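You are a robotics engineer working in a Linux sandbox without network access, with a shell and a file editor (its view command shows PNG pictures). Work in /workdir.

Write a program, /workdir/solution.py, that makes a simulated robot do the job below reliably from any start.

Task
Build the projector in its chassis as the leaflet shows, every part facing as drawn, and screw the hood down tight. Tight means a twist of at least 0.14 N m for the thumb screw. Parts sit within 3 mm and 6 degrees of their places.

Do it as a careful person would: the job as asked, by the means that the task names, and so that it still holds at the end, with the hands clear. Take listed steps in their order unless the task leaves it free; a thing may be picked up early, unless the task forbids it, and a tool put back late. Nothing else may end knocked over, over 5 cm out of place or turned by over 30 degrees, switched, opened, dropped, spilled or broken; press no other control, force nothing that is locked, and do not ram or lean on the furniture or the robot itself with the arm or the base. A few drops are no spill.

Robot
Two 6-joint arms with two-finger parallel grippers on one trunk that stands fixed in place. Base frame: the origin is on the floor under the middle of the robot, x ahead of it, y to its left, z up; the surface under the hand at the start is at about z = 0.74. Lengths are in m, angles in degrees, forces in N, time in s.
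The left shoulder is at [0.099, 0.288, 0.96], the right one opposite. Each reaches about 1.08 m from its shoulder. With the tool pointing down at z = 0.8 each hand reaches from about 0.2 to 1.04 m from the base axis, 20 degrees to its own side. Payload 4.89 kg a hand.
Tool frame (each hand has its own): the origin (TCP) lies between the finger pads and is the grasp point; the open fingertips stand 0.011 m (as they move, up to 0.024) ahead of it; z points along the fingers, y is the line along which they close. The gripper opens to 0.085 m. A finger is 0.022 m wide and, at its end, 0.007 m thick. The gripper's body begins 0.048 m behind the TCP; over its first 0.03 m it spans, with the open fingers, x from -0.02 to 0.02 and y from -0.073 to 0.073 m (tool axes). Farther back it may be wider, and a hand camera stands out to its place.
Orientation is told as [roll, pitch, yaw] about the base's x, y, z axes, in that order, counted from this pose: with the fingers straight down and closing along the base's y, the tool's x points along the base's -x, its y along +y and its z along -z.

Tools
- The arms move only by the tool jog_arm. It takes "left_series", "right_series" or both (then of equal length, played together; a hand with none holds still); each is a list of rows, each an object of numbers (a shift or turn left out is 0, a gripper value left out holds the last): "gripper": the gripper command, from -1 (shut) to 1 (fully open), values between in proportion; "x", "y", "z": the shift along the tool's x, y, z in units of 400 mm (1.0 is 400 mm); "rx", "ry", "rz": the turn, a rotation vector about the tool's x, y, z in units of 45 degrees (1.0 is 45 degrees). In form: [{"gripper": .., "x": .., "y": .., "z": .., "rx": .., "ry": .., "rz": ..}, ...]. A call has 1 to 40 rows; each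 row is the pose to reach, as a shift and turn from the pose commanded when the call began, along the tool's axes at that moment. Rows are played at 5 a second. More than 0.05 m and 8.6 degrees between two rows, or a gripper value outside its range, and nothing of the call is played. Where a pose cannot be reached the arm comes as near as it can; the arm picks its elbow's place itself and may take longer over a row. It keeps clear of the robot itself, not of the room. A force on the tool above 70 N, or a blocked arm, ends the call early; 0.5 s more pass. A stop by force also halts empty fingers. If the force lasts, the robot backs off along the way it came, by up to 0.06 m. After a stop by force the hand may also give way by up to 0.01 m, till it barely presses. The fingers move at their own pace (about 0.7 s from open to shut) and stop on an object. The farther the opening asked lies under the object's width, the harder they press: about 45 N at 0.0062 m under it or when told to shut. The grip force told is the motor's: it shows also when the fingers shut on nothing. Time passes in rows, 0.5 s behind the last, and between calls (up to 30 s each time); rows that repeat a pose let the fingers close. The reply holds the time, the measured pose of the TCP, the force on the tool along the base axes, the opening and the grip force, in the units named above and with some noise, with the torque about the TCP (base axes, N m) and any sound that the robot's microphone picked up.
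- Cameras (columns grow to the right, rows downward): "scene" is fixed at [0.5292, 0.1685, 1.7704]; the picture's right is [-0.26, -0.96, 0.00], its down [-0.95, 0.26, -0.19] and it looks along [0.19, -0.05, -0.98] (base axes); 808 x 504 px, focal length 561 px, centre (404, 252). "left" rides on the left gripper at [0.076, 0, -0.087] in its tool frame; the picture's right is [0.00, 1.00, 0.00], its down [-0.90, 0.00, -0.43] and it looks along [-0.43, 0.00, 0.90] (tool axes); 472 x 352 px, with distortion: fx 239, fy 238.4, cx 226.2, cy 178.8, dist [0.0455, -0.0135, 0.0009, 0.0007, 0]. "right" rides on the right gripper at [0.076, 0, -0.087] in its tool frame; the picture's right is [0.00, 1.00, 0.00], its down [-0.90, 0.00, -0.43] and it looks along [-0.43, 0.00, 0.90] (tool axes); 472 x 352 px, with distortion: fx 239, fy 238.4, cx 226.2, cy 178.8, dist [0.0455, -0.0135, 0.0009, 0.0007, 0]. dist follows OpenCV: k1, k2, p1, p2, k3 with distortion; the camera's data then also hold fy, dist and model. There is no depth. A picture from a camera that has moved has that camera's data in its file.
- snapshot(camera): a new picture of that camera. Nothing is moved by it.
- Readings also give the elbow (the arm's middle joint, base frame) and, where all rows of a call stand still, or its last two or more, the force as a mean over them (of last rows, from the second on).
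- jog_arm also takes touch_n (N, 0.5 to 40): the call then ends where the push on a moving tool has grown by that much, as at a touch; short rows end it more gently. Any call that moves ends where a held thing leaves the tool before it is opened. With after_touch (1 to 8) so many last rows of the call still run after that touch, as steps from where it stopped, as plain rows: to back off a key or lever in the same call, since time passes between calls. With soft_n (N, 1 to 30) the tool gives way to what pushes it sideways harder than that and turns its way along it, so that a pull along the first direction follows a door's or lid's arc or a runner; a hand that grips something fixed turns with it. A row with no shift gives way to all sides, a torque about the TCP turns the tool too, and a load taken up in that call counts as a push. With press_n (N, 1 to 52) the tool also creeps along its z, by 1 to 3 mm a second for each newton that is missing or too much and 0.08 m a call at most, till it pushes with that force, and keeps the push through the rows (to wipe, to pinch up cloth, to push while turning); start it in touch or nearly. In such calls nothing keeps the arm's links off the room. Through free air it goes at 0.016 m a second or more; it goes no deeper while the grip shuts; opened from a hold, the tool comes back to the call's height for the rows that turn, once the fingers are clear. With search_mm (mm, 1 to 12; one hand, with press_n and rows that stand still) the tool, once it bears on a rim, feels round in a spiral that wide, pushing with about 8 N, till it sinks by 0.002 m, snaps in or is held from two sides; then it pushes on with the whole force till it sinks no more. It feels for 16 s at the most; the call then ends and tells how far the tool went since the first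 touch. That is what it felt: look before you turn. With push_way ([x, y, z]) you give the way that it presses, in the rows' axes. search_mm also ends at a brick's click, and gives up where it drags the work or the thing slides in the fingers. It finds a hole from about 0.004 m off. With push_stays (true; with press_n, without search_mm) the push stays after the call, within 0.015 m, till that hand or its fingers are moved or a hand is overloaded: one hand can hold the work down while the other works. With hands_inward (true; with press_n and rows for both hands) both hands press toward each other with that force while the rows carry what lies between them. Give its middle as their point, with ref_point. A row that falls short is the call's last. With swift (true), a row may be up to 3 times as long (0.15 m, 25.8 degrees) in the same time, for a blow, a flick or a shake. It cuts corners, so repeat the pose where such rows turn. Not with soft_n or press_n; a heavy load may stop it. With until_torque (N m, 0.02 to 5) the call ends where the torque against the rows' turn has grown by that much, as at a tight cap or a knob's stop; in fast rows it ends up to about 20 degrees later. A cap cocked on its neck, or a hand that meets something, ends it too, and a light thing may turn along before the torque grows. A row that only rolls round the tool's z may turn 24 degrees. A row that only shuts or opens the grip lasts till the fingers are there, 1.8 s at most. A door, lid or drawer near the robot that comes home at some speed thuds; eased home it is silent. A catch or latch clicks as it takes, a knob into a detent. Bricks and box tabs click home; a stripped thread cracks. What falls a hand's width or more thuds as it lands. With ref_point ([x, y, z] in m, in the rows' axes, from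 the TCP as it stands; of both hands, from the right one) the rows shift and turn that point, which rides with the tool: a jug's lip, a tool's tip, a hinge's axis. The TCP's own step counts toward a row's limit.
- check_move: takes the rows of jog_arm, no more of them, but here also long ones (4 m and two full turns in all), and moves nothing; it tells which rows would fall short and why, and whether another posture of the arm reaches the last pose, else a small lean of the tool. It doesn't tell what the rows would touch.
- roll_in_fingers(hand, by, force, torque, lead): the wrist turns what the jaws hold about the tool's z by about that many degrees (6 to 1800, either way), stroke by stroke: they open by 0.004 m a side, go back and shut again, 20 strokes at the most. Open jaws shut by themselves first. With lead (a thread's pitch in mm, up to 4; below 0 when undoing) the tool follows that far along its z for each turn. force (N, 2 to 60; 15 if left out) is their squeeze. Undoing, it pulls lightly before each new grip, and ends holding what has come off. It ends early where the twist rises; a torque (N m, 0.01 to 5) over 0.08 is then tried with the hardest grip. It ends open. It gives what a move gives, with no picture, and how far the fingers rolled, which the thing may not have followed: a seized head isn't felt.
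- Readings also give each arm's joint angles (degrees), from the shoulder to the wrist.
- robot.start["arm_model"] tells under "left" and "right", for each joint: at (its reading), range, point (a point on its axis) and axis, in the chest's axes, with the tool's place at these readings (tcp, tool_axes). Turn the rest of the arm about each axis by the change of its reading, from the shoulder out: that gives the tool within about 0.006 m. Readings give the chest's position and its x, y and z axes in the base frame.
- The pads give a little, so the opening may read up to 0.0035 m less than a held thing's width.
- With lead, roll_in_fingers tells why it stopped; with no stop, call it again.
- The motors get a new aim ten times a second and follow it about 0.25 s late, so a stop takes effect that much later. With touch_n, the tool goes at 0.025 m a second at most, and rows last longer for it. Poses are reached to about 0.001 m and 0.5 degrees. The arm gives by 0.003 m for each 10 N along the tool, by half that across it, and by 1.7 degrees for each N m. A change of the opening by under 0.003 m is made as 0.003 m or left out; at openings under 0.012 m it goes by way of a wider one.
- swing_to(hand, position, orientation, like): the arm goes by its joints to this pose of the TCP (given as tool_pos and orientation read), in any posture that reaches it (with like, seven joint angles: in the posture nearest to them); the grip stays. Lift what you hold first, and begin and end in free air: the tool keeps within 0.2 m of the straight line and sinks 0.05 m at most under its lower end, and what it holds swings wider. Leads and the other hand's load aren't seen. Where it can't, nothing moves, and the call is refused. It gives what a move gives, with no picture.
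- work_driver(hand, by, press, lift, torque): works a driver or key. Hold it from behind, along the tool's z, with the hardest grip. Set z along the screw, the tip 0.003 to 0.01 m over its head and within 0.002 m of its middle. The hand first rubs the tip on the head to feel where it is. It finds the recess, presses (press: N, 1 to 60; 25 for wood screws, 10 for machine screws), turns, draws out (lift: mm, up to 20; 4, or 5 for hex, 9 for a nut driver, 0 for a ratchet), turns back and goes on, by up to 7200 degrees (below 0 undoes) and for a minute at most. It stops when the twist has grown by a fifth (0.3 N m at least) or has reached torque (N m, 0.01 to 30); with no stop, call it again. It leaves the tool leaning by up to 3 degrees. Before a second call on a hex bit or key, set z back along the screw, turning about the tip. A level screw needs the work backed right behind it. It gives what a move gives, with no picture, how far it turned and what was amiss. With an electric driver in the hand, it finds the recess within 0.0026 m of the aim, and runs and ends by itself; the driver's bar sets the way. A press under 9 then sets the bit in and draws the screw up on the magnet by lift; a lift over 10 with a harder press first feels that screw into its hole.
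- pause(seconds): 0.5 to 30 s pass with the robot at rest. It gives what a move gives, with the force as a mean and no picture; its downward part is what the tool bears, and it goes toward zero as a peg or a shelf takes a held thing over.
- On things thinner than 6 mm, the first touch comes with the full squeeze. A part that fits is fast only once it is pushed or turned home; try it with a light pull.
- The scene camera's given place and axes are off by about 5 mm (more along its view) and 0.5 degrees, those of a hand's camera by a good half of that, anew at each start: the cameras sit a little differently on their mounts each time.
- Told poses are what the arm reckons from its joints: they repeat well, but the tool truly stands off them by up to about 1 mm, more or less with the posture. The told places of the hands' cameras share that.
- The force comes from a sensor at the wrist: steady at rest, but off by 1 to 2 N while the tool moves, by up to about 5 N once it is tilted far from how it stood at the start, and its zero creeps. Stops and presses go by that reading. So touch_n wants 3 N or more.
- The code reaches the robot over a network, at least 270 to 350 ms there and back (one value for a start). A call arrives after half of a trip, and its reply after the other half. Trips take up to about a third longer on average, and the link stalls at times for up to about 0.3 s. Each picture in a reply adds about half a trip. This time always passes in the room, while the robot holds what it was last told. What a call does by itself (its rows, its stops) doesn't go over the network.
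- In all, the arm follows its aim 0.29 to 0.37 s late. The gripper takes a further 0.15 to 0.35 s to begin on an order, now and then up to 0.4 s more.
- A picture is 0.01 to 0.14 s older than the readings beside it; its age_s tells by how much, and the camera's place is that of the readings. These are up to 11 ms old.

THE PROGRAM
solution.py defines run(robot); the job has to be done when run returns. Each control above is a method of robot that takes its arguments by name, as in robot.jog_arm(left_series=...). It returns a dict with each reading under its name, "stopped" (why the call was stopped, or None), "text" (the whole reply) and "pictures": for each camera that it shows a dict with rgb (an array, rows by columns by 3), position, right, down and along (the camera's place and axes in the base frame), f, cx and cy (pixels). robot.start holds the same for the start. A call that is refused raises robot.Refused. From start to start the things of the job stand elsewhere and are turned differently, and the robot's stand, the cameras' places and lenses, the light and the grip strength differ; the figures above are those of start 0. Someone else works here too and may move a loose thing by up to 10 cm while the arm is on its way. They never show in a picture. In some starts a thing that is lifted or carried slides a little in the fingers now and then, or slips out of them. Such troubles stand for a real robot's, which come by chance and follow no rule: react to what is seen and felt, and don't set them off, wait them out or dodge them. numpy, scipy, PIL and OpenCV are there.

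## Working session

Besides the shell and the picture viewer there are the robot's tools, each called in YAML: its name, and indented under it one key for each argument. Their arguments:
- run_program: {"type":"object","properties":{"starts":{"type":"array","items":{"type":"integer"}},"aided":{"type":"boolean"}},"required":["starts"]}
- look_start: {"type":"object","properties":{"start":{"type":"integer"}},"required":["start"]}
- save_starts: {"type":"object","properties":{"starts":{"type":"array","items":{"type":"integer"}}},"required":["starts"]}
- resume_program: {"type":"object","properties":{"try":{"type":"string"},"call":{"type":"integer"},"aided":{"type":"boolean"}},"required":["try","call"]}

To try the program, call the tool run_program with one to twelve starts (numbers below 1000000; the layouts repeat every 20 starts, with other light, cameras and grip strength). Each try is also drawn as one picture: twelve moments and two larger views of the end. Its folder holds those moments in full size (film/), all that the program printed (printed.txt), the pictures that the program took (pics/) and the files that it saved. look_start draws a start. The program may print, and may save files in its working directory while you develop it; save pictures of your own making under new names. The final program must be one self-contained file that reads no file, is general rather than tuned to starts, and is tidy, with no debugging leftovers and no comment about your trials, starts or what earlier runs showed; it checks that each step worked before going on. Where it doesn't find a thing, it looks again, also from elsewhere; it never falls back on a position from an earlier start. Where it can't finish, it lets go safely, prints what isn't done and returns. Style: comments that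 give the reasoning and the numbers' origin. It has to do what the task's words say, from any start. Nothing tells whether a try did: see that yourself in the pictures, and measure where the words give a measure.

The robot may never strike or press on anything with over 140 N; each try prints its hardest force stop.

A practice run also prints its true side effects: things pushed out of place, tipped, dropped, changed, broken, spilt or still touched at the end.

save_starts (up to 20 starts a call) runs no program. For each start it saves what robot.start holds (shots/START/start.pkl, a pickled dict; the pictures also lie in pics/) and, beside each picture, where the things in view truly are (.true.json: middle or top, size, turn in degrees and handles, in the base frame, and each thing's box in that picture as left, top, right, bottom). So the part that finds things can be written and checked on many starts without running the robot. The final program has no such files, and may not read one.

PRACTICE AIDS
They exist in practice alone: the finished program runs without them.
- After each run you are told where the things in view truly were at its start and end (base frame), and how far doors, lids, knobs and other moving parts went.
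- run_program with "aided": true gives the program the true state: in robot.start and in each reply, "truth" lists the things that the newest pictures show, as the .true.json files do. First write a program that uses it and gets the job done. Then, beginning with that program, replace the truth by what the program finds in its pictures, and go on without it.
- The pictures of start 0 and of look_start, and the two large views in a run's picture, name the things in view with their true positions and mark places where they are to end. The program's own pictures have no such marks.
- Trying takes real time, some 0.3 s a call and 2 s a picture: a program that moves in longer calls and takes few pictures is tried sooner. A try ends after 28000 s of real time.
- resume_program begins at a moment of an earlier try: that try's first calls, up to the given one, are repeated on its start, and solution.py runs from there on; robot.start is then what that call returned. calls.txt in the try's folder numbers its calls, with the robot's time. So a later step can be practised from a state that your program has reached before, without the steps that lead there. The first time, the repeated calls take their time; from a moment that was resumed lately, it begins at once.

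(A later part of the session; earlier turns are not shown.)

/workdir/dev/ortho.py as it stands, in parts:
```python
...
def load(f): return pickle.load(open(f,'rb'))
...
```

View /workdir/dev/out/a.png

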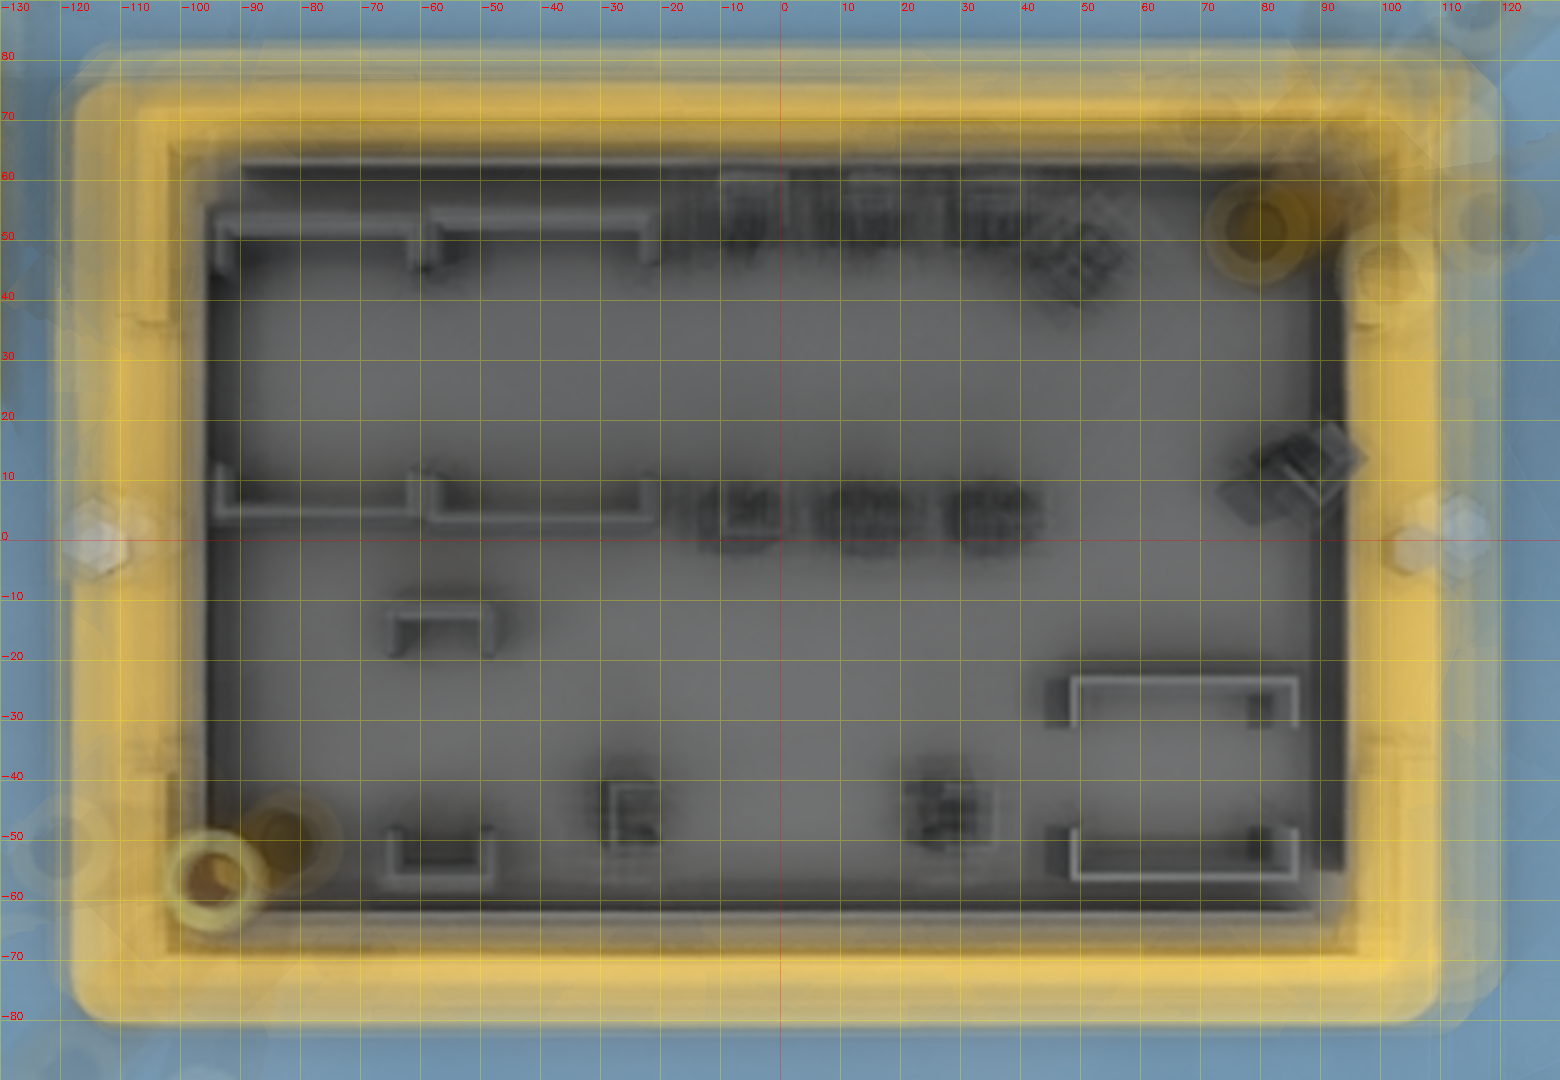

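View /workdir/dev/out/b.png

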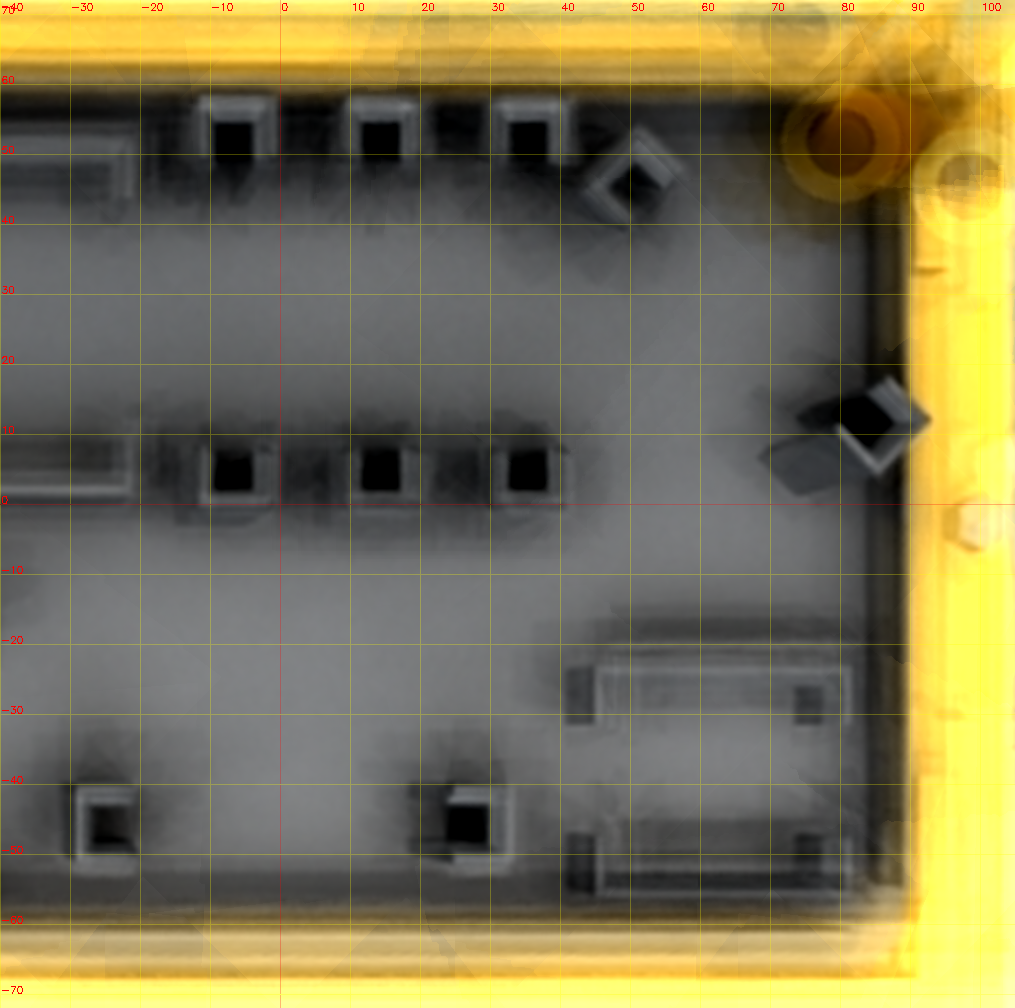

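```bash
cd /workdir; mkdir -p dev/src
cat > dev/src/10_geometry.py <<'EOF'
import itertools
from collections import namedtuple
from functools import cached_property, lru_cache

import cv2
import numpy as np
from scipy.spatial import ConvexHull, cKDTree
from scipy.spatial.transform import Rotation

X, Y, Z = np.eye(3)


# ---------------------------------------------------------------------------
# Poses (4 x 4 matrices) and shapes
# ---------------------------------------------------------------------------

def pose(at=(0, 0, 0), turn=(0, 0, 0)):
    """The pose with this origin and this rotation vector."""
    result = np.eye(4)
    result[:3, :3] = Rotation.from_rotvec(np.array(turn, float), degrees=True).as_matrix()
    result[:3, 3] = at
    return result


def inverse(frame):
    return np.linalg.inv(frame)


def carry(frame, points):
    """Points given in a frame, in that frame's parent."""
    return np.asarray(points) @ frame[:3, :3].T + frame[:3, 3]


def moved(frame, shift=(0, 0, 0), turn=(0, 0, 0)):
    """A pose shifted along, and turned in place about, its parent's axes."""
    result = pose(frame[:3, 3] + shift, turn)
    result[:3, :3] = result[:3, :3] @ frame[:3, :3]
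    return result


def difference(start, end):
    """The shift and turn with which `moved` takes start to end."""
    turn = Rotation.from_matrix(end[:3, :3] @ start[:3, :3].T).as_rotvec(degrees=True)
    return end[:3, 3] - start[:3, 3], turn


def apart(start, end):
    """The distance and the angle between two poses."""
    return tuple(float(np.linalg.norm(v)) for v in difference(start, end))


def unit(vectors):
    return vectors / np.maximum(np.linalg.norm(vectors, axis=-1, keepdims=True), 1e-9)


def angle(a, b):
    return np.degrees(np.arccos(np.clip(np.sum(unit(a) * unit(b), axis=-1), -1, 1)))


def turn_onto(a, b):
    """The shortest rotation vector that takes direction a to direction b."""
    axis = np.cross(a, b)
    if np.linalg.norm(axis) < 1e-9:
        axis = np.cross(a, np.eye(3)[np.argmin(np.abs(a))])
    return unit(axis) * angle(a, b)


class Solid:
    """The convex hull of some corners, in one paint."""

    def __init__(self, corners, paint):
        self.corners = np.asarray(corners, float)
        self.paint = paint

    def at(self, frame):
        return Solid(carry(frame, self.corners), self.paint)

    @cached_property
    def faces_and_edges(self):
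        """Face planes, and edges as (corner, corner, face, face)."""
        hull = ConvexHull(self.corners)
        planes, face = np.unique(hull.equations.round(4) + 0.0, axis=0, return_inverse=True)
        edges = [(*np.delete(hull.simplices[i], k), face[i], face[j])
                 for i, row in enumerate(hull.neighbors) for k, j in enumerate(row)
                 if face[i] < face[j]]
        return planes, np.array(edges)


def span(size):
    """A pair is taken as it is, a number as a width about zero."""
    return (-size / 2, size / 2) if np.isscalar(size) else size


def prism(outline, heights, paint, axis=2):
    """An outline drawn out along an axis; it is given in the two axes that follow that one."""
    return Solid(np.roll([(h, *p) for h in span(heights) for p in outline], axis, axis=1), paint)


def box(x, y, z, paint):
    return prism(list(itertools.product(span(x), span(y))), z, paint)


def rod(radius, heights, paint, centre=(0, 0), axis=2, sides=20):
    turns = np.arange(sides) * 2 * np.pi / sides
    return prism(np.c_[np.cos(turns), np.sin(turns)] * radius + centre, heights, paint, axis)


def slab(length, width, radius, heights, paint):
    """A box whose upright edges are rounded."""
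    turns = np.radians([0, 22.5, 45, 67.5, 90])
    arc = np.c_[np.cos(turns), np.sin(turns)] * radius + (length / 2 - radius, width / 2 - radius)
    return prism(np.vstack([arc * s for s in itertools.product((1, -1), repeat=2)]), heights, paint)


Edges = namedtuple('Edges', 'points tangents normals crease')


class Shape:
    """A rigid body made of solids."""

    def __init__(self, solids, spacing=1.5):
        self.solids = solids
        self.spacing = spacing
        self.corners = np.vstack([s.corners for s in solids])
        self.radius = np.linalg.norm(self.corners, axis=1).max()
        self.middles = np.array([s.corners.mean(axis=0) for s in solids])
        self.radii = np.array([np.linalg.norm(s.corners - m, axis=1).max()
                               for s, m in zip(solids, self.middles)])

    @cached_property
    def edges(self):
        """Points along all edges, each with its edge's direction and its two faces' normals."""
        rows = []
        for solid in self.solids:
            planes, edges = solid.faces_and_edges
            for i, j, left, right in edges:
                a, b = solid.corners[[i, j]]
                count = max(1, round(np.linalg.norm(b - a) / self.spacing))
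                rows += [(a + (b - a) * (k + 0.5) / count, b - a, planes[left, :3], planes[right, :3])
                         for k in range(count)]
        rows = np.array(rows)
        # The facets of a round surface meet at under 35 degrees; they only show as its outline.
        return Edges(rows[:, 0], unit(rows[:, 1]), rows[:, 2:], angle(rows[:, 2], rows[:, 3]) > 35)


Hits = namedtuple('Hits', 'distance body paint normal')


def cast(eye, rays, bodies):
    """What unit rays from one point hit first among (shape, pose) pairs."""
    count = len(rays)
    hits = Hits(np.full(count, np.inf), np.full(count, -1), np.zeros(count, int), np.tile(Z, (count, 1)))
    for number, (shape, frame) in enumerate(bodies):
        start = carry(inverse(frame), eye)
        near = np.flatnonzero(start @ start - (rays @ (frame[:3, 3] - eye)) ** 2 < shape.radius ** 2)
        local = rays[near] @ frame[:3, :3]
        for solid, middle, radius in zip(shape.solids, shape.middles - start, shape.radii):
            some = np.flatnonzero((local @ middle) ** 2 > middle @ middle - radius ** 2)
            if not len(some):
                continue
            planes = solid.faces_and_edges[0]
            slope = planes[:, :3] @ local[some].T + 1e-12
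            reach = -(planes[:, :3] @ start + planes[:, 3])[:, None] / slope
            entries = np.where(slope < 0, reach, -np.inf)
            entry = entries.max(axis=0)
            hit = ((entry > 0) & (entry < np.where(slope > 0, reach, np.inf).min(axis=0))
                   & (entry < hits.distance[near[some]]))
            index = near[some[hit]]
            hits.distance[index] = entry[hit]
            hits.body[index] = number
            hits.paint[index] = PAINT_NUMBER[solid.paint]
            hits.normal[index] = planes[entries[:, hit].argmax(axis=0), :3] @ frame[:3, :3].T
    return hits
EOF
cat > dev/meas_core.py <<'EOF'
exec(open('/workdir/dev/src/10_geometry.py').read())
import pickle,glob
PAINTS={'unknown':((110,110,110),1),'table':((80,125,165),1),'yellow':((215,175,60),.65),'chassis':((90,90,95),.5),'brass':((240,200,70),.5),
'steel':((220,220,220),.6),'hole':((40,30,15),1),'white':((225,225,220),.7),'black':((60,60,60),.6),'blue':((55,90,165),.75),'orange':((220,120,50),.6),
'red':((200,60,60),.6),'green':((55,125,65),.6),'fresnel':((170,170,165),.8),'screen':((70,55,20),1),'mirror':((190,170,90),1),'led':((230,200,40),.9),'hub':((110,110,115),.7),'rotor':((40,45,50),.6)}
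PAINT_NUMBER={k:i for i,k in enumerate(PAINTS)}
COL=np.array([v[0] for v in PAINTS.values()],float); SIDE=np.array([v[1] for v in PAINTS.values()])
def shade(h): return COL[h.paint]*(SIDE[h.paint]+(1-SIDE[h.paint])*np.clip(h.normal[:,2],0,1))[:,None]
class View:
    def __init__(s,d,name=''):
        s.name=name; s.d=d
        s.f=d['f']; s.c=np.array([d['cx'],d['cy']])+OFF
        im=d['rgb']
        if 'dist' in d:
            K=np.array([[d['f'],0,s.c[0]],[0,d['fy'],s.c[1]],[0,0,1]]); K2=K.copy(); K2[1,1]=s.f
            m=cv2.initUndistortRectifyMap(K,np.array(d['dist']),None,K2,im.shape[1::-1],cv2.CV_32FC1)
            im=cv2.remap(im,*m,cv2.INTER_LANCZOS4,borderMode=cv2.BORDER_REPLICATE)
        s.rgb=im; s.im=cv2.GaussianBlur(im.astype('f4'),(0,0),0.5)
        s.told=np.eye(4); s.told[:3,:3]=Rotation.from_matrix(np.c_[d['right'],d['down'],d['along']]).as_matrix(); s.told[:3,3]=d['position']*1000
        s.T=s.told.copy()
        s.free=np.ones(im.shape[:2],'u1'); cv2.fillPoly(s.free,[np.array([[0,265],[60,260],[120,205],[152,205],[152,260],[140,320],[320,320],[298,260],[300,205],[335,205],[400,260],[471,275],[471,351],[0,351]])],0)
        s.free[:8]=0;s.free[-8:]=0;s.free[:,:12]=0;s.free[:,-14:]=0
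    def project(s,P):
        q=(P-s.T[:3,3])@s.T[:3,:3]; return q[...,:2]/np.maximum(q[...,2:],1)*s.f+s.c
    def rays(s,uv): return unit(np.c_[(uv-s.c)/s.f,np.ones(len(uv))])@s.T[:3,:3].T
OFF=-0.5
def match(v,shape,T,others,R):
    e=shape.edges; P=carry(T,e.points); eye=v.T[:3,3]
    front=np.einsum('nkj,nj->nk',e.normals@T[:3,:3].T,unit(eye-P))>0
    uv=v.project(P); ui=np.rint(uv).astype(int).clip(0,np.array(v.free.shape[::-1])-1)
    i=np.flatnonzero(np.where(e.crease,front.any(1),front.sum(1)==1)&(v.free[ui[:,1],ui[:,0]]>0))
    P=P[i];uv=uv[i]; t=v.project(P+e.tangents[i]@T[:3,:3].T*0.1)-uv; ln=np.linalg.norm(t,axis=1)*10; t=unit(t); n=t[:,::-1]*(1,-1)
    N=len(i)
    if N==0: return i,uv,n,uv,np.zeros(0)
    h=cast(eye,v.rays(np.vstack([uv,uv+.6*n,uv-.6*n])),[(shape,T)]+others)
    col=shade(h); D=h.distance.reshape(3,N).clip(0,5000)
    a,b=col[N:2*N]*np.where(D[1]>D[2]+3,.8,1)[:,None],col[2*N:]*np.where(D[2]>D[1]+3,.8,1)[:,None]
    d=a-b
    ok=(D[0]>np.linalg.norm(P-eye,axis=1)-0.3)&(np.linalg.norm(d,axis=1)>15)
    i,uv,n,t,d,ln=i[ok],uv[ok],n[ok],t[ok],d[ok],ln[ok]
    if len(i)==0: return i,uv,n,uv,np.zeros(0)
    s=np.arange(-R-1,R+1.01,0.5)
    prof=0
    for k in(-1,0,1):
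        q=(uv[:,None]+s[:,None]*n[:,None]+k*t[:,None]).astype('f4')
        prof=prof+cv2.remap(v.im,q[...,0],q[...,1],cv2.INTER_CUBIC)/3
    g=np.einsum('nsc,nc->ns',prof[:,2:]-prof[:,:-2],unit(d)); s=s[2:-2]
    l,c,r=g[:,:-2],g[:,1:-1],g[:,2:]
    sc=np.where((c>=l)&(c>r)&(c>4),np.sqrt(np.abs(c))*np.exp(-s**2/(R*R)),0); k=sc.argmax(1); j=np.arange(len(k))
    l,c,r=l[j,k],c[j,k],r[j,k]; off=s[k]+0.25*(l-r)/np.minimum(l-2*c+r,-1e-6)
    w=np.where(sc[j,k]>0,np.clip(c/25,0,1),0)*np.clip(ln,0,2)/2
    return i,uv,n,uv+np.where(w>0,off,0)[:,None]*n,w
def draw(v,ms,crop,s):
    x0,y0,x1,y1=crop; im=cv2.resize(v.rgb[y0:y1,x0:x1,::-1],None,fx=s,fy=s,interpolation=cv2.INTER_CUBIC); im=(255*(im/255.)**0.7).astype('u1')
    for i,uv,n,tg,w in ms:
        for p,ww in zip(uv,w):
            cv2.circle(im,tuple(np.rint(((p-(x0,y0)+.5)*s-.5)*4).astype(int)),3,(0,255,0) if ww>0 else (0,0,255),-1,cv2.LINE_AA,2)
    return im[::-1,::-1]
def bary(shape):
    out=[];o=0
    for solid in shape.solids:
        for i,j,_,_ in solid.faces_and_edges[1]:
            c=max(1,round(np.linalg.norm(solid.corners[i]-solid.corners[j])/shape.spacing))
            out+=[(o+i,o+j,(k+.5)/c) for k in range(c)]
        o+=len(solid.corners)
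    out=np.array(out); return out[:,0].astype(int),out[:,1].astype(int),out[:,2:]
TABLE=(Shape([box((300,1400),(-900,900),(700,740),'table')]),np.eye(4))
from types import SimpleNamespace as NS
def fitgeo(build,par,T,views,mount,others,sched=(4,3,2,2,1.5,1.5),fitmount=False,posesig=(5,5,.01,.01,.01,5),vsig=0.3,fixed=(),psig=3):
    par=dict(par); keys=[k for k in par if k not in fixed]; nk=len(keys); T0=T.copy(); offs=np.zeros((len(views),3)); mount=np.array(mount,float)
    for R in sched:
        sh=Shape(build(NS(**par))); bi,bj,bt=bary(sh); pts=lambda C:C[bi]*(1-bt)+C[bj]*bt
        P0=pts(sh.corners); dP=np.array([(pts(np.vstack([s.corners for s in build(NS(**{**par,k:par[k]+.01}))]))-P0)/.01 for k in keys]).reshape(nk,len(P0),3)
        n=nk+12+3*len(views); H=np.zeros((n,n)); b=np.zeros(n); ms=[]; rs=[]
        for vi,v in enumerate(views):
            v.T=moved(v.told@pose(mount[:3],mount[3:]),offs[vi])
            m=match(v,sh,T,others,R); ms.append(m); i,uv,nn,tg,w=m
            if not len(i): continue
            P=carry(T,P0[i]); Rc=v.T[:3,:3]; q=(P-v.T[:3,3])@Rc
            gq=np.c_[nn,-(nn*q[:,:2]).sum(1)/q[:,2]]*v.f/q[:,2:]; gw=gq@Rc.T
            J=np.zeros((len(i),n)); J[:,:nk]=np.einsum('knj,nj->nk',dP[:,i],gw@T[:3,:3])
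            J[:,nk:nk+3]=gw; J[:,nk+3:nk+6]=np.radians(np.cross(P-T[:3,3],gw))
            J[:,nk+6:nk+9]=-gq; J[:,nk+9:nk+12]=-np.radians(np.cross(q,gq)); J[:,nk+12+3*vi:nk+15+3*vi]=-gw
            r=((tg-uv)*nn).sum(1); w=w/(1+(r/(R/3))**2)/4; rs.append(r[w>0.05])
            H+=J.T@(J*w[:,None]); b+=J.T@(w*r)
        sig=np.r_[np.full(nk,psig),posesig,np.full(6,5 if fitmount else 1e-4),np.full(3*len(views),vsig)]
        cur=np.r_[np.zeros(nk),np.concatenate(difference(T0,T)),np.zeros(6),offs.ravel()]
        x=np.linalg.solve(H+np.diag(sig**-2.),b-cur/sig**2)
        for k,dx in zip(keys,x): par[k]+=dx
        T=moved(T,x[nk:nk+3],x[nk+3:nk+6]); mount+=x[nk+6:nk+12]; offs+=x[nk+12:].reshape(-1,3)
    print(' '.join(f'{k}={par[k]:.2f}' for k in keys)); print('  pose',T[:3,3].round(2),difference(T0,T)[1].round(2),'medres',np.median(abs(np.concatenate(rs))).round(3),'mount',mount.round(2))
    return par,T,mount,offs,ms
def views(pat): return [View(pickle.load(open(f,'rb')),f.split('/')[-1][:-4]) for f in sorted(glob.glob('/workdir/runs/'+pat))]
EOF
cat > dev/meas1.py <<'EOF'
exec(open('/workdir/dev/meas_core.py').read())
def guides(T,sx,sy,h,cl,wall,arm,ch,chh,z0,paint):
    # U at both y ends
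    out=[]; a=sx/2+cl; b=sy/2+cl
    for s in(1,-1):
        out.append(prism([(s*b,z0),(s*(b+wall),z0),(s*(b+wall),h),(s*(b+ch),h),(s*b,h-chh)],2*(a+wall),paint,0))
        for t in(1,-1):
            out.append(prism([(z0,t*a),(z0,t*(a+wall)),(h,t*(a+wall)),(h,t*(a+ch)),(h-chh,t*a)],(s*(sy/2-arm),s*(b+wall)),paint,1))
    return [o.at(T) for o in out]
def build(p):
    S=[slab(204,138,p.cr,(6,p.floor),'chassis')]
    for s in(1,-1):
        S+=[box(2*p.rimlx,(s*p.rimy0,s*p.rimy1),(p.floor,p.rimh),'chassis'),box((s*p.rimx0,s*p.rimx1),2*p.rimly,(p.floor,p.rimh),'chassis')]
        S+=[rod(p.pr,(p.floor,p.ph),'brass',(s*p.px,s*p.py)),rod(p.hr,(p.ph,p.ph+.02),'hole',(s*p.px,s*p.py))]
    g=lambda x,y,yaw,sx,sy,h,cl:guides(pose((x,y,0),Z*yaw),sx,sy,h,cl,p.wall,p.arm,p.ch,p.chh,p.floor,'chassis')
    S+=g(p.lampx,p.lampy,0,p.lampw,44,p.h1,p.cl)+g(p.funx,p.funy,0,32,46,p.h1,p.cl)+g(p.f1x,p.f1y,0,5,52,p.h2,p.cl2)+g(p.panx,p.pany,0,5,52,p.h2,p.cl2)+g(p.f2x,p.f2y,0,5,52,p.h2,p.cl2)
    S+=g(p.mx,p.my,p.myaw,5,52,p.h2,p.cl2)+g(p.lx,p.ly,0,32,p.lensd,p.h3,p.cl)+g(p.bx,p.by,90,5,56,p.h2,p.cl2)+g(p.fx,p.fy,0,12,40,p.h4,p.cl)
    J=[slab(p.jl,p.jw,p.jr,(0,p.jh),'yellow')]
    for s in(1,-1):
        J+=[box(2*p.wx1,(s*p.wy0,s*p.wy1),(p.jh,p.wh),'yellow'),rod(p.br,(p.jh,p.bh),'steel',(s*p.boltx,0))]
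        J+=[box((s*p.wx0,s*p.wx1),(t*p.wl,t*p.wy1),(p.jh,p.wh),'yellow') for t in(1,-1)]
    return S+[j.at(pose((p.jdx,p.jdy,0))) for j in J]
par=dict(cr=8,floor=10,rimlx=90,rimly=57,rimy0=62.5,rimy1=65,rimx0=95.5,rimx1=98,rimh=16,pr=6.5,ph=58,px=84,py=52,hr=3.5,wall=2.4,arm=5.5,ch=1.2,chh=2.5,cl=.6,cl2=.6,
 lampx=-77,lampy=29,lampw=28,funx=-40,funy=29,f1x=-7,f1y=29,panx=14,pany=29,f2x=35,f2y=29,mx=67,my=29,myaw=45,lx=67,ly=-39.5,lensd=28,bx=2,by=-46,fx=-57,fy=-35,h1=19,h2=25,h3=18,h4=20,
 jl=250,jw=174,jr=8,jh=6,wx0=103,wx1=109,wy0=70,wy1=76,wl=38,wh=10,br=4.5,bh=9,boltx=115,jdx=0,jdy=0)
if __name__=='__main__':
    vs=views('004_start19/chas*.pkl')
    for v in vs: print(v.name,(v.d['tool_p']*1000).round(),end=';')
    par,T,mount,offs,ms=fitgeo(build,par,pose((780,-30,740),Z*-90),vs,[-2.61,1.76,-2.97,0.25,-0.13,0.02],[TABLE],sched=(5,5,4,3,3,2,2,2,1.5,1.5,1.5,1.5),fitmount=True,fixed=('chh','ch'),posesig=(5,5,.3,.1,.1,5),psig=1)
    print(offs.round(2).tolist()); pickle.dump((par,T,mount),open('/workdir/dev/chassis_fit.pkl','wb'))
    k=[i for i,v in enumerate(vs) if v.name in('chasA_l_0_-45','chasB_l_0_45')]
    cv2.imwrite('/workdir/dev/out/a.png',np.hstack([draw(vs[i],[ms[i]],(100,20,360,320),3) for i in k]))
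EOF
time python3 dev/meas1.py
```

```text
chas00_l_25_0 [779.  30. 824.];chas01_l_25_0 [779.  29. 823.];chas10_l_25_0 [778.  26. 824.];chas11_l_25_0 [778.  26. 823.];chas20_l_25_0 [778.  21. 823.];chas21_l_25_0 [778.  19. 823.];chasA_l_0_-135 [780.  14. 822.];chasA_l_0_-175 [779.  15. 821.];chasA_l_0_-45 [781.  14. 822.];chasA_l_0_-90 [780.  14. 821.];chasA_l_0_0 [781.  16. 821.];chasA_l_0_135 [779.  16. 821.];chasA_l_0_45 [780.  16. 820.];chasA_l_0_90 [780.  16. 821.];chasB_l_0_-135 [779. -76. 821.];chasB_l_0_-175 [779. -76. 821.];chasB_l_0_-45 [780. -75. 822.];chasB_l_0_-90 [780. -76. 821.];chasB_l_0_0 [781. -75. 820.];chasB_l_0_135 [779. -76. 822.];chasB_l_0_45 [781. -75. 821.];chasB_l_0_90 [780. -74. 821.];chas_l_25_0 [778.   6. 912.];cr=7.56 floor=10.50 rimlx=89.98 rimly=56.00 rimy0=62.45 rimy1=63.68 rimx0=95.49 rimx1=96.51 rimh=17.61 pr=6.52 ph=58.38 px=84.97 py=51.99 hr=3.79 wall=2.50 arm=5.63 cl=0.54 cl2=0.53 lampx=-76.04 lampy=27.97 lampw=27.92 funx=-38.97 funy=27.97 f1x=-6.01 f1y=27.96 panx=14.99 pany=27.99 f2x=35.98 f2y=27.98 mx=67.97 my=27.97 myaw=44.99 lx=67.98 ly=-40.03 lensd=28.03 bx=2.01 by=-46.02 fx=-55.98 fy=-34.03 h1=20.62 h2=26.59 h3=18.58 h4=20.64 jl=243.66 jw=167.73 jr=7.91 jh=6.08 wx0=103.91 wx1=109.44 wy0=70.92 wy1=76.49 wl=39.54 wh=10.20 br=4.06 bh=9.54 boltx=115.06 jdx=-0.01 jdy=-0.04
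  pose [780.46 -29.33 739.91] [0.11 0.09 0.06] medres 0.112 mount [-2.51  1.03 -3.12  0.12 -0.27 -0.07]
[[0.06, -0.1, 0.07], [-0.09, 0.11, 0.21], [0.05, 0.14, 0.14], [0.01, -0.03, 0.05], [-0.26, 0.03, 0.05], [0.04, 0.14, 0.09], [0.24, 0.08, -0.2], [-0.09, -0.01, -0.08], [-0.07, -0.33, -0.0], [-0.22, -0.02, 0.17], [0.02, 0.17, 0.06], [-0.0, 0.0, -0.02], [0.16, 0.02, 0.21], [0.11, -0.05, 0.13], [-0.08, 0.13, -0.13], [0.0, -0.1, -0.14], [-0.09, -0.1, -0.06], [0.15, -0.1, -0.14], [-0.01, 0.18, 0.1], [-0.06, 0.07, -0.24], [0.16, 0.07, -0.03], [-0.16, -0.18, -0.2], [0.13, -0.11, 0.02]]
real	0m13.135s
user	0m23.908s
sys	0m0.305s
```

View /workdir/dev/out/a.png

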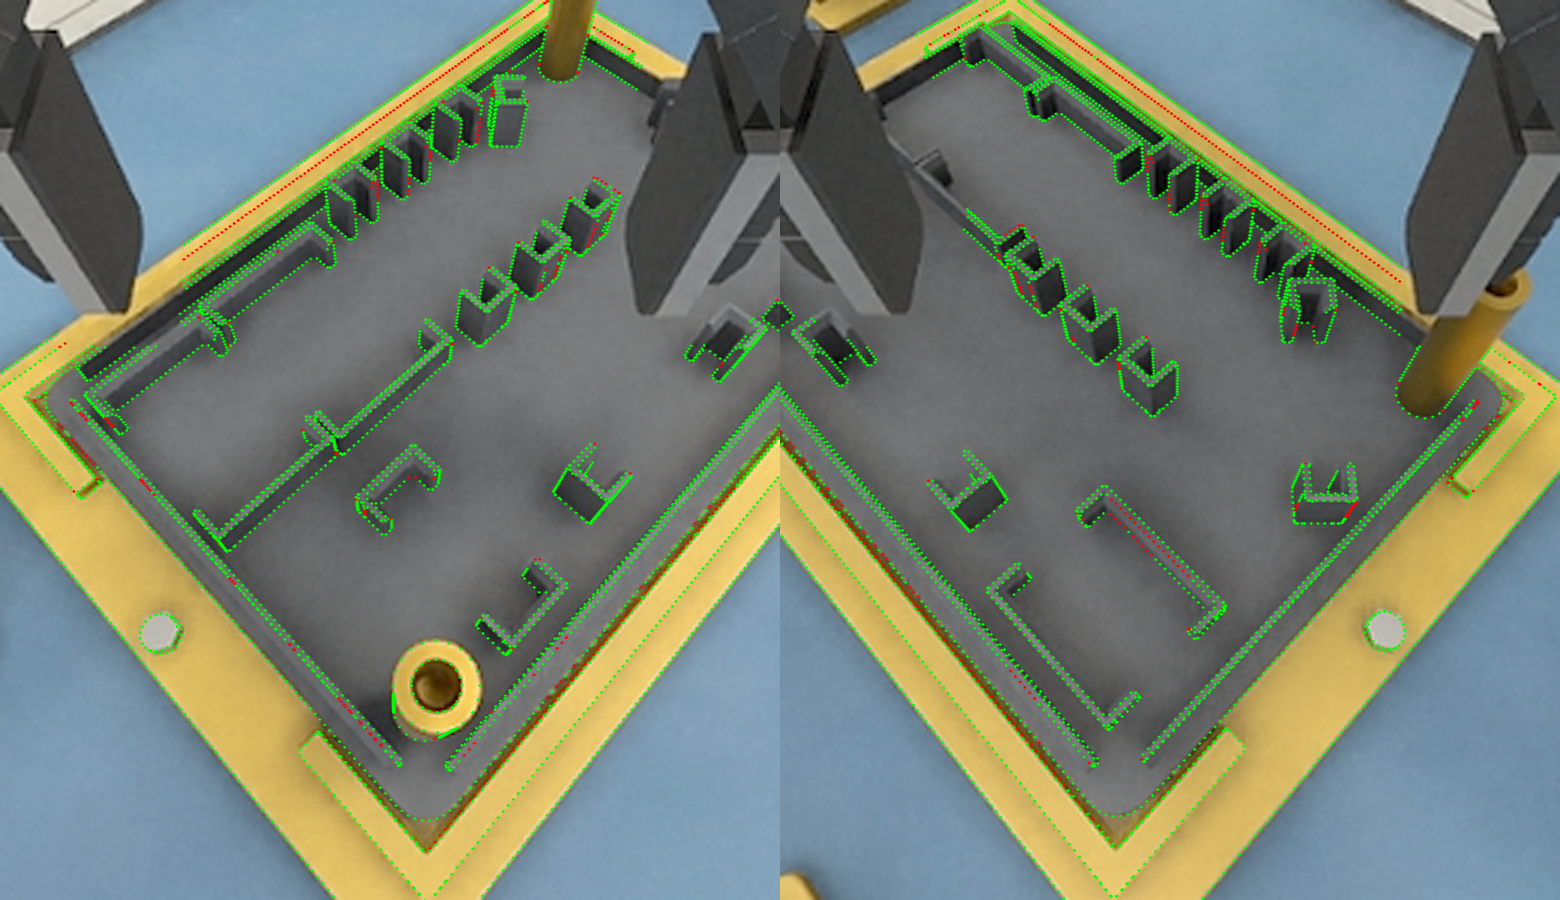

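```bash
cd /workdir
cat > dev/meas2.py <<'EOF'
__name__='x'; exec(open('/workdir/dev/meas1.py').read())
_,_,ML=pickle.load(open('/workdir/dev/chassis_fit.pkl','rb'))
out=[]
def show(vs,ms,names,crop=(166,120,286,240),s=3):
    for v,m in zip(vs,ms):
        if v.name in names: out.append(cv2.resize(draw(v,[m],crop,s),(360,360),interpolation=cv2.INTER_AREA))
S=(6,5,4,3,3,2,2,1.5,1.5)
def lamp(p):
    return [box((p.b0,p.b1),p.w,(0,p.h),'steel')]+[box((p.f0,p.b0),((k-3.5)*p.pitch-p.t/2,(k-3.5)*p.pitch+p.t/2),(0,p.h),'steel') for k in range(8)]+[box((p.b1,p.b1+.3),p.sq,(p.lz-p.sq/2,p.lz+p.sq/2),'white'),rod(p.lr,(p.b1,p.b1+.5),'led',(0,p.lz),0)]
vs=views('004_start19/lamp*.pkl'); r=fitgeo(lamp,dict(b0=8,b1=13.5,w=44,h=42,f0=-14,pitch=6,t=2,sq=18,lz=22,lr=6),pose((601.4,181.6,740),Z*70),vs,ML,[TABLE],(2,2,2,2,1.5,1.5),fixed=('f0',)); show(vs,r[4],['lamp_l_0_-65'])
def fun(p):
    return [box(p.l,p.w,(0,p.h),'blue'),prism([(p.a0,p.aw),(p.a0,-p.aw),(p.a1,0)],(p.h,p.h+.3),'white'),box((p.l/2,p.l/2+.02),p.ow,(p.o0,p.o1),'white'),box((-p.l/2,-p.l/2-.02),p.iw,(p.i0,p.i1),'white')]
vs=views('004_start19/funnel*.pkl'); r=fitgeo(fun,dict(l=32,w=46,h=42,a0=-10,a1=11,aw=9,ow=42,o0=3,o1=40,iw=14,i0=17,i1=29),pose((972.4,254.6,740),Z*35),vs,ML,[TABLE],S); show(vs,r[4],['funnel_l_0_-100'])
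def lens(p):
    return [box(p.l,p.w,(0,p.h),'black'),rod(p.r,(-p.w/2,p.e),'black',(p.z,0),1),rod(p.hr,(p.w/2,p.w/2+.02),'hole',(p.z,0),1),rod(p.gr,(p.e,p.e-.02),'hub',(p.z,0),1)]
vs=views('004_start19/lens*.pkl'); r=fitgeo(lens,dict(l=32,w=28,h=41,r=12,e=-38,z=23,hr=11,gr=10),pose((776+12*.829,380-12*.559,740),Z*-124),vs,ML,[TABLE],S); show(vs,r[4],['lens_l_0_-80'])
def screw(p):
    return [rod(p.r,(-6,p.h),'brass'),rod(p.cr,(p.c,-6),'brass'),rod(p.sr,(p.s,p.c),'brass')]
vs=views('004_start19/screw*.pkl'); r=fitgeo(screw,dict(r=11,h=6,cr=5.5,c=-10,sr=2.5,s=-22),pose((641,99,751),Z*84)@pose(turn=Y*90),vs,ML,[TABLE],S,posesig=(5,5,1,3,3,5)); show(vs,r[4],['screw_l_0_39'])
def rack(p):
    o=[slab(p.l,p.w,p.r,(0,p.fl),'yellow')]
    for k,(c,w,h) in enumerate((('white',52,44),('orange',52,44),('red',52,44),('white',52,44),('green',56,40))):
        T=pose(((k-2)*40,0,0)); o+=guides(T,5,w,p.gh,p.cl,p.wall,p.arm,1.2,2.5,p.fl,'yellow')
        if c=='green':
            q=[box(p.t,w,(5,5+h),c)]+[box((2.5,2.6),(getattr(p,f'c{i}a'),getattr(p,f'c{i}b')),(getattr(p,f'c{i}c'),getattr(p,f'c{i}d')),'black') for i in range(4)]
        else: q=[box(p.t,p.pw,(5+h-p.bar2,5+p.ph),c),box(p.t,w,(5,5+p.bar3),c)]+[box(p.t,(s*p.pw/2,s*(26-p.bar)),(5,5+h),c) for s in(1,-1)]+[box(p.pt,w-4,(7,3+h),{'white':'fresnel','orange':'screen','red':'red'}[c])]
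        o+=[s.at(T) for s in q]
    return o
vs=views('004_start19/rack*.pkl')+views('004_start19/chasA_l_0_90.pkl'); r=fitgeo(rack,dict(l=200,w=72,r=4,fl=5,gh=17,cl=.6,wall=2.5,arm=5.6,t=5,pw=52,ph=44,bar=5,bar2=5,bar3=5,pt=3,c0a=-16,c0b=0,c0c=22,c0d=36,c1a=5,c1b=15,c1c=27,c1d=35,c2a=6,c2b=14,c2c=15,c2d=23,c3a=-18,c3b=-2,c3c=12,c3d=17),pose((840.4,215.6,740),Z*-90),vs,ML,[TABLE],S); show(vs,r[4],['rackA_l_0_45','rackB_l_0_90'],(146,100,306,260))
def hood(p):
    return [slab(p.l,p.w,p.r,(0,p.h),'white'),box(p.hl,p.hw,(p.h,p.hh),'black')]+[rod(p.hr,(p.h,p.h+.02),'hole',(s*p.px,s*p.py)) for s in(1,-1)]+[box((p.n0,p.n1),(-p.w/2,-p.w/2-.02),(0,p.nh),'rotor')]+[box((p.v0+k*p.vp-p.vw/2,p.v0+k*p.vp+p.vw/2),(-p.w/2,-p.w/2-.02),(p.vz0,p.vz1),'rotor') for k in range(8)]
vs=views('004_start19/hood*.pkl')+views('004_start19/stand*.pkl'); r=fitgeo(hood,dict(l=204,w=138,r=8,h=51,hl=80,hw=16,hh=69,hr=3,px=85,py=52,n0=54,n1=82,nh=37,v0=-77,vp=6,vw=2.5,vz0=12,vz1=38),pose((655,-375,740),Z*-67),vs,np.zeros(6),[TABLE],(8,8,6)+S,fitmount=True,fixed=('px','py'),psig=1); MR=r[2]; show(vs,r[4],['hood_r_-15_23','hood_r_-15_68'],(116,60,346,290))
def stand(p): return [slab(p.l,p.w,p.r,(0,p.fl),'yellow')]+[x for s in(1,-1) for x in(rod(p.pr,(p.fl,p.h),'yellow',(s*p.px,0)),rod(p.hr,(p.h,p.h+.02),'hole',(s*p.px,0)))]
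vs=views('004_start19/stand*.pkl'); r=fitgeo(stand,dict(l=80,w=32,r=4,fl=4,pr=7,h=19,px=25,hr=3),pose((650,-130,740),Z*-90),vs,MR,[TABLE],(10,8,8)+S); show(vs,r[4],['stand_r_0_45'],(126,80,306,260))
def fan(p): return [box(p.l,p.w,(0,p.h),'black'),rod(p.r,p.hl,'hub',(0,p.h/2),0)]
vs=views('004_start19/fan*.pkl'); r=fitgeo(fan,dict(l=12,w=40,h=40,r=7.5,hl=12.3),pose((808,-213,740),Z*-146),vs,MR,[TABLE],S,fixed=('hl',)); show(vs,r[4],['fan_r_0_80'])
np.save('/workdir/dev/mounts19.npy',[ML,MR])
cv2.imwrite('/workdir/dev/out/a.png',np.vstack([np.hstack(out[:5]),np.hstack(out[5:])]))
EOF
time python3 dev/meas2.py
```

```text
b0=8.03 b1=13.70 w=43.55 h=42.50 pitch=6.00 t=1.96 sq=18.20 lz=22.82 lr=6.20
  pose [600.72 181.36 740.  ] [ 0.    0.   -0.34] medres 0.088 mount [-2.51  1.03 -3.12  0.12 -0.27 -0.07]
l=31.64 w=45.23 h=43.37 a0=-8.94 a1=11.23 aw=9.06 ow=41.89 o0=4.05 o1=40.21 iw=15.28 i0=14.69 i1=30.67
  pose [972.04 255.3  740.  ] [ 0.   -0.    0.06] medres 0.164 mount [-2.51  1.03 -3.12  0.12 -0.27 -0.07]
l=31.18 w=27.37 h=41.07 r=11.69 e=-37.95 z=22.48 hr=11.02 gr=11.27
  pose [785.61 374.07 740.  ] [ 0.   -0.   -0.33] medres 0.154 mount [-2.51  1.03 -3.12  0.12 -0.27 -0.07]
r=10.53 h=5.72 cr=5.93 c=-9.22 sr=1.42 s=-22.05
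  pose [641.04 100.36 751.44] [-0.01  0.04  0.16] medres 0.179 mount [-2.51  1.03 -3.12  0.12 -0.27 -0.07]
l=199.73 w=71.65 r=4.06 fl=5.11 gh=17.34 cl=0.86 wall=2.37 arm=5.43 t=4.70 pw=51.72 ph=44.12 bar=5.07 bar2=4.89 bar3=6.40 pt=3.00 c0a=-15.92 c0b=-1.80 c0c=21.50 c0d=36.12 c1a=5.10 c1b=15.18 c1c=29.41 c1d=36.06 c2a=6.15 c2b=14.16 c2c=16.39 c2d=24.94 c3a=-18.12 c3b=-1.92 c3c=5.88 c3d=16.11
  pose [840.12 215.55 740.  ] [0.   0.   0.07] medres 0.149 mount [-2.51  1.03 -3.12  0.12 -0.27 -0.07]
l=203.12 w=137.29 r=7.09 h=49.40 hl=77.98 hw=13.97 hh=67.04 hr=2.86 n0=54.35 n1=81.41 nh=34.84 v0=-77.75 vp=5.99 vw=2.31 vz0=11.43 vz1=36.54
  pose [ 654.43 -375.27  740.  ] [-0.   -0.    0.24] medres 0.112 mount [ 0.39 -1.8  -3.97 -0.14 -0.06  0.12]
l=80.17 w=32.01 r=4.14 fl=1.54 pr=7.03 h=17.26 px=25.12 hr=3.01
  pose [ 644.29 -130.04  740.  ] [-0.    0.   -0.08] medres 0.109 mount [ 0.39 -1.8  -3.97 -0.14 -0.06  0.12]
l=11.55 w=39.27 h=37.86 r=7.59
  pose [ 807.66 -213.16  740.  ] [ 0.   -0.    0.07] medres 0.255 mount [ 0.39 -1.8  -3.97 -0.14 -0.06  0.12]
real	0m7.441s
user	0m12.817s
sys	0m0.180s
```

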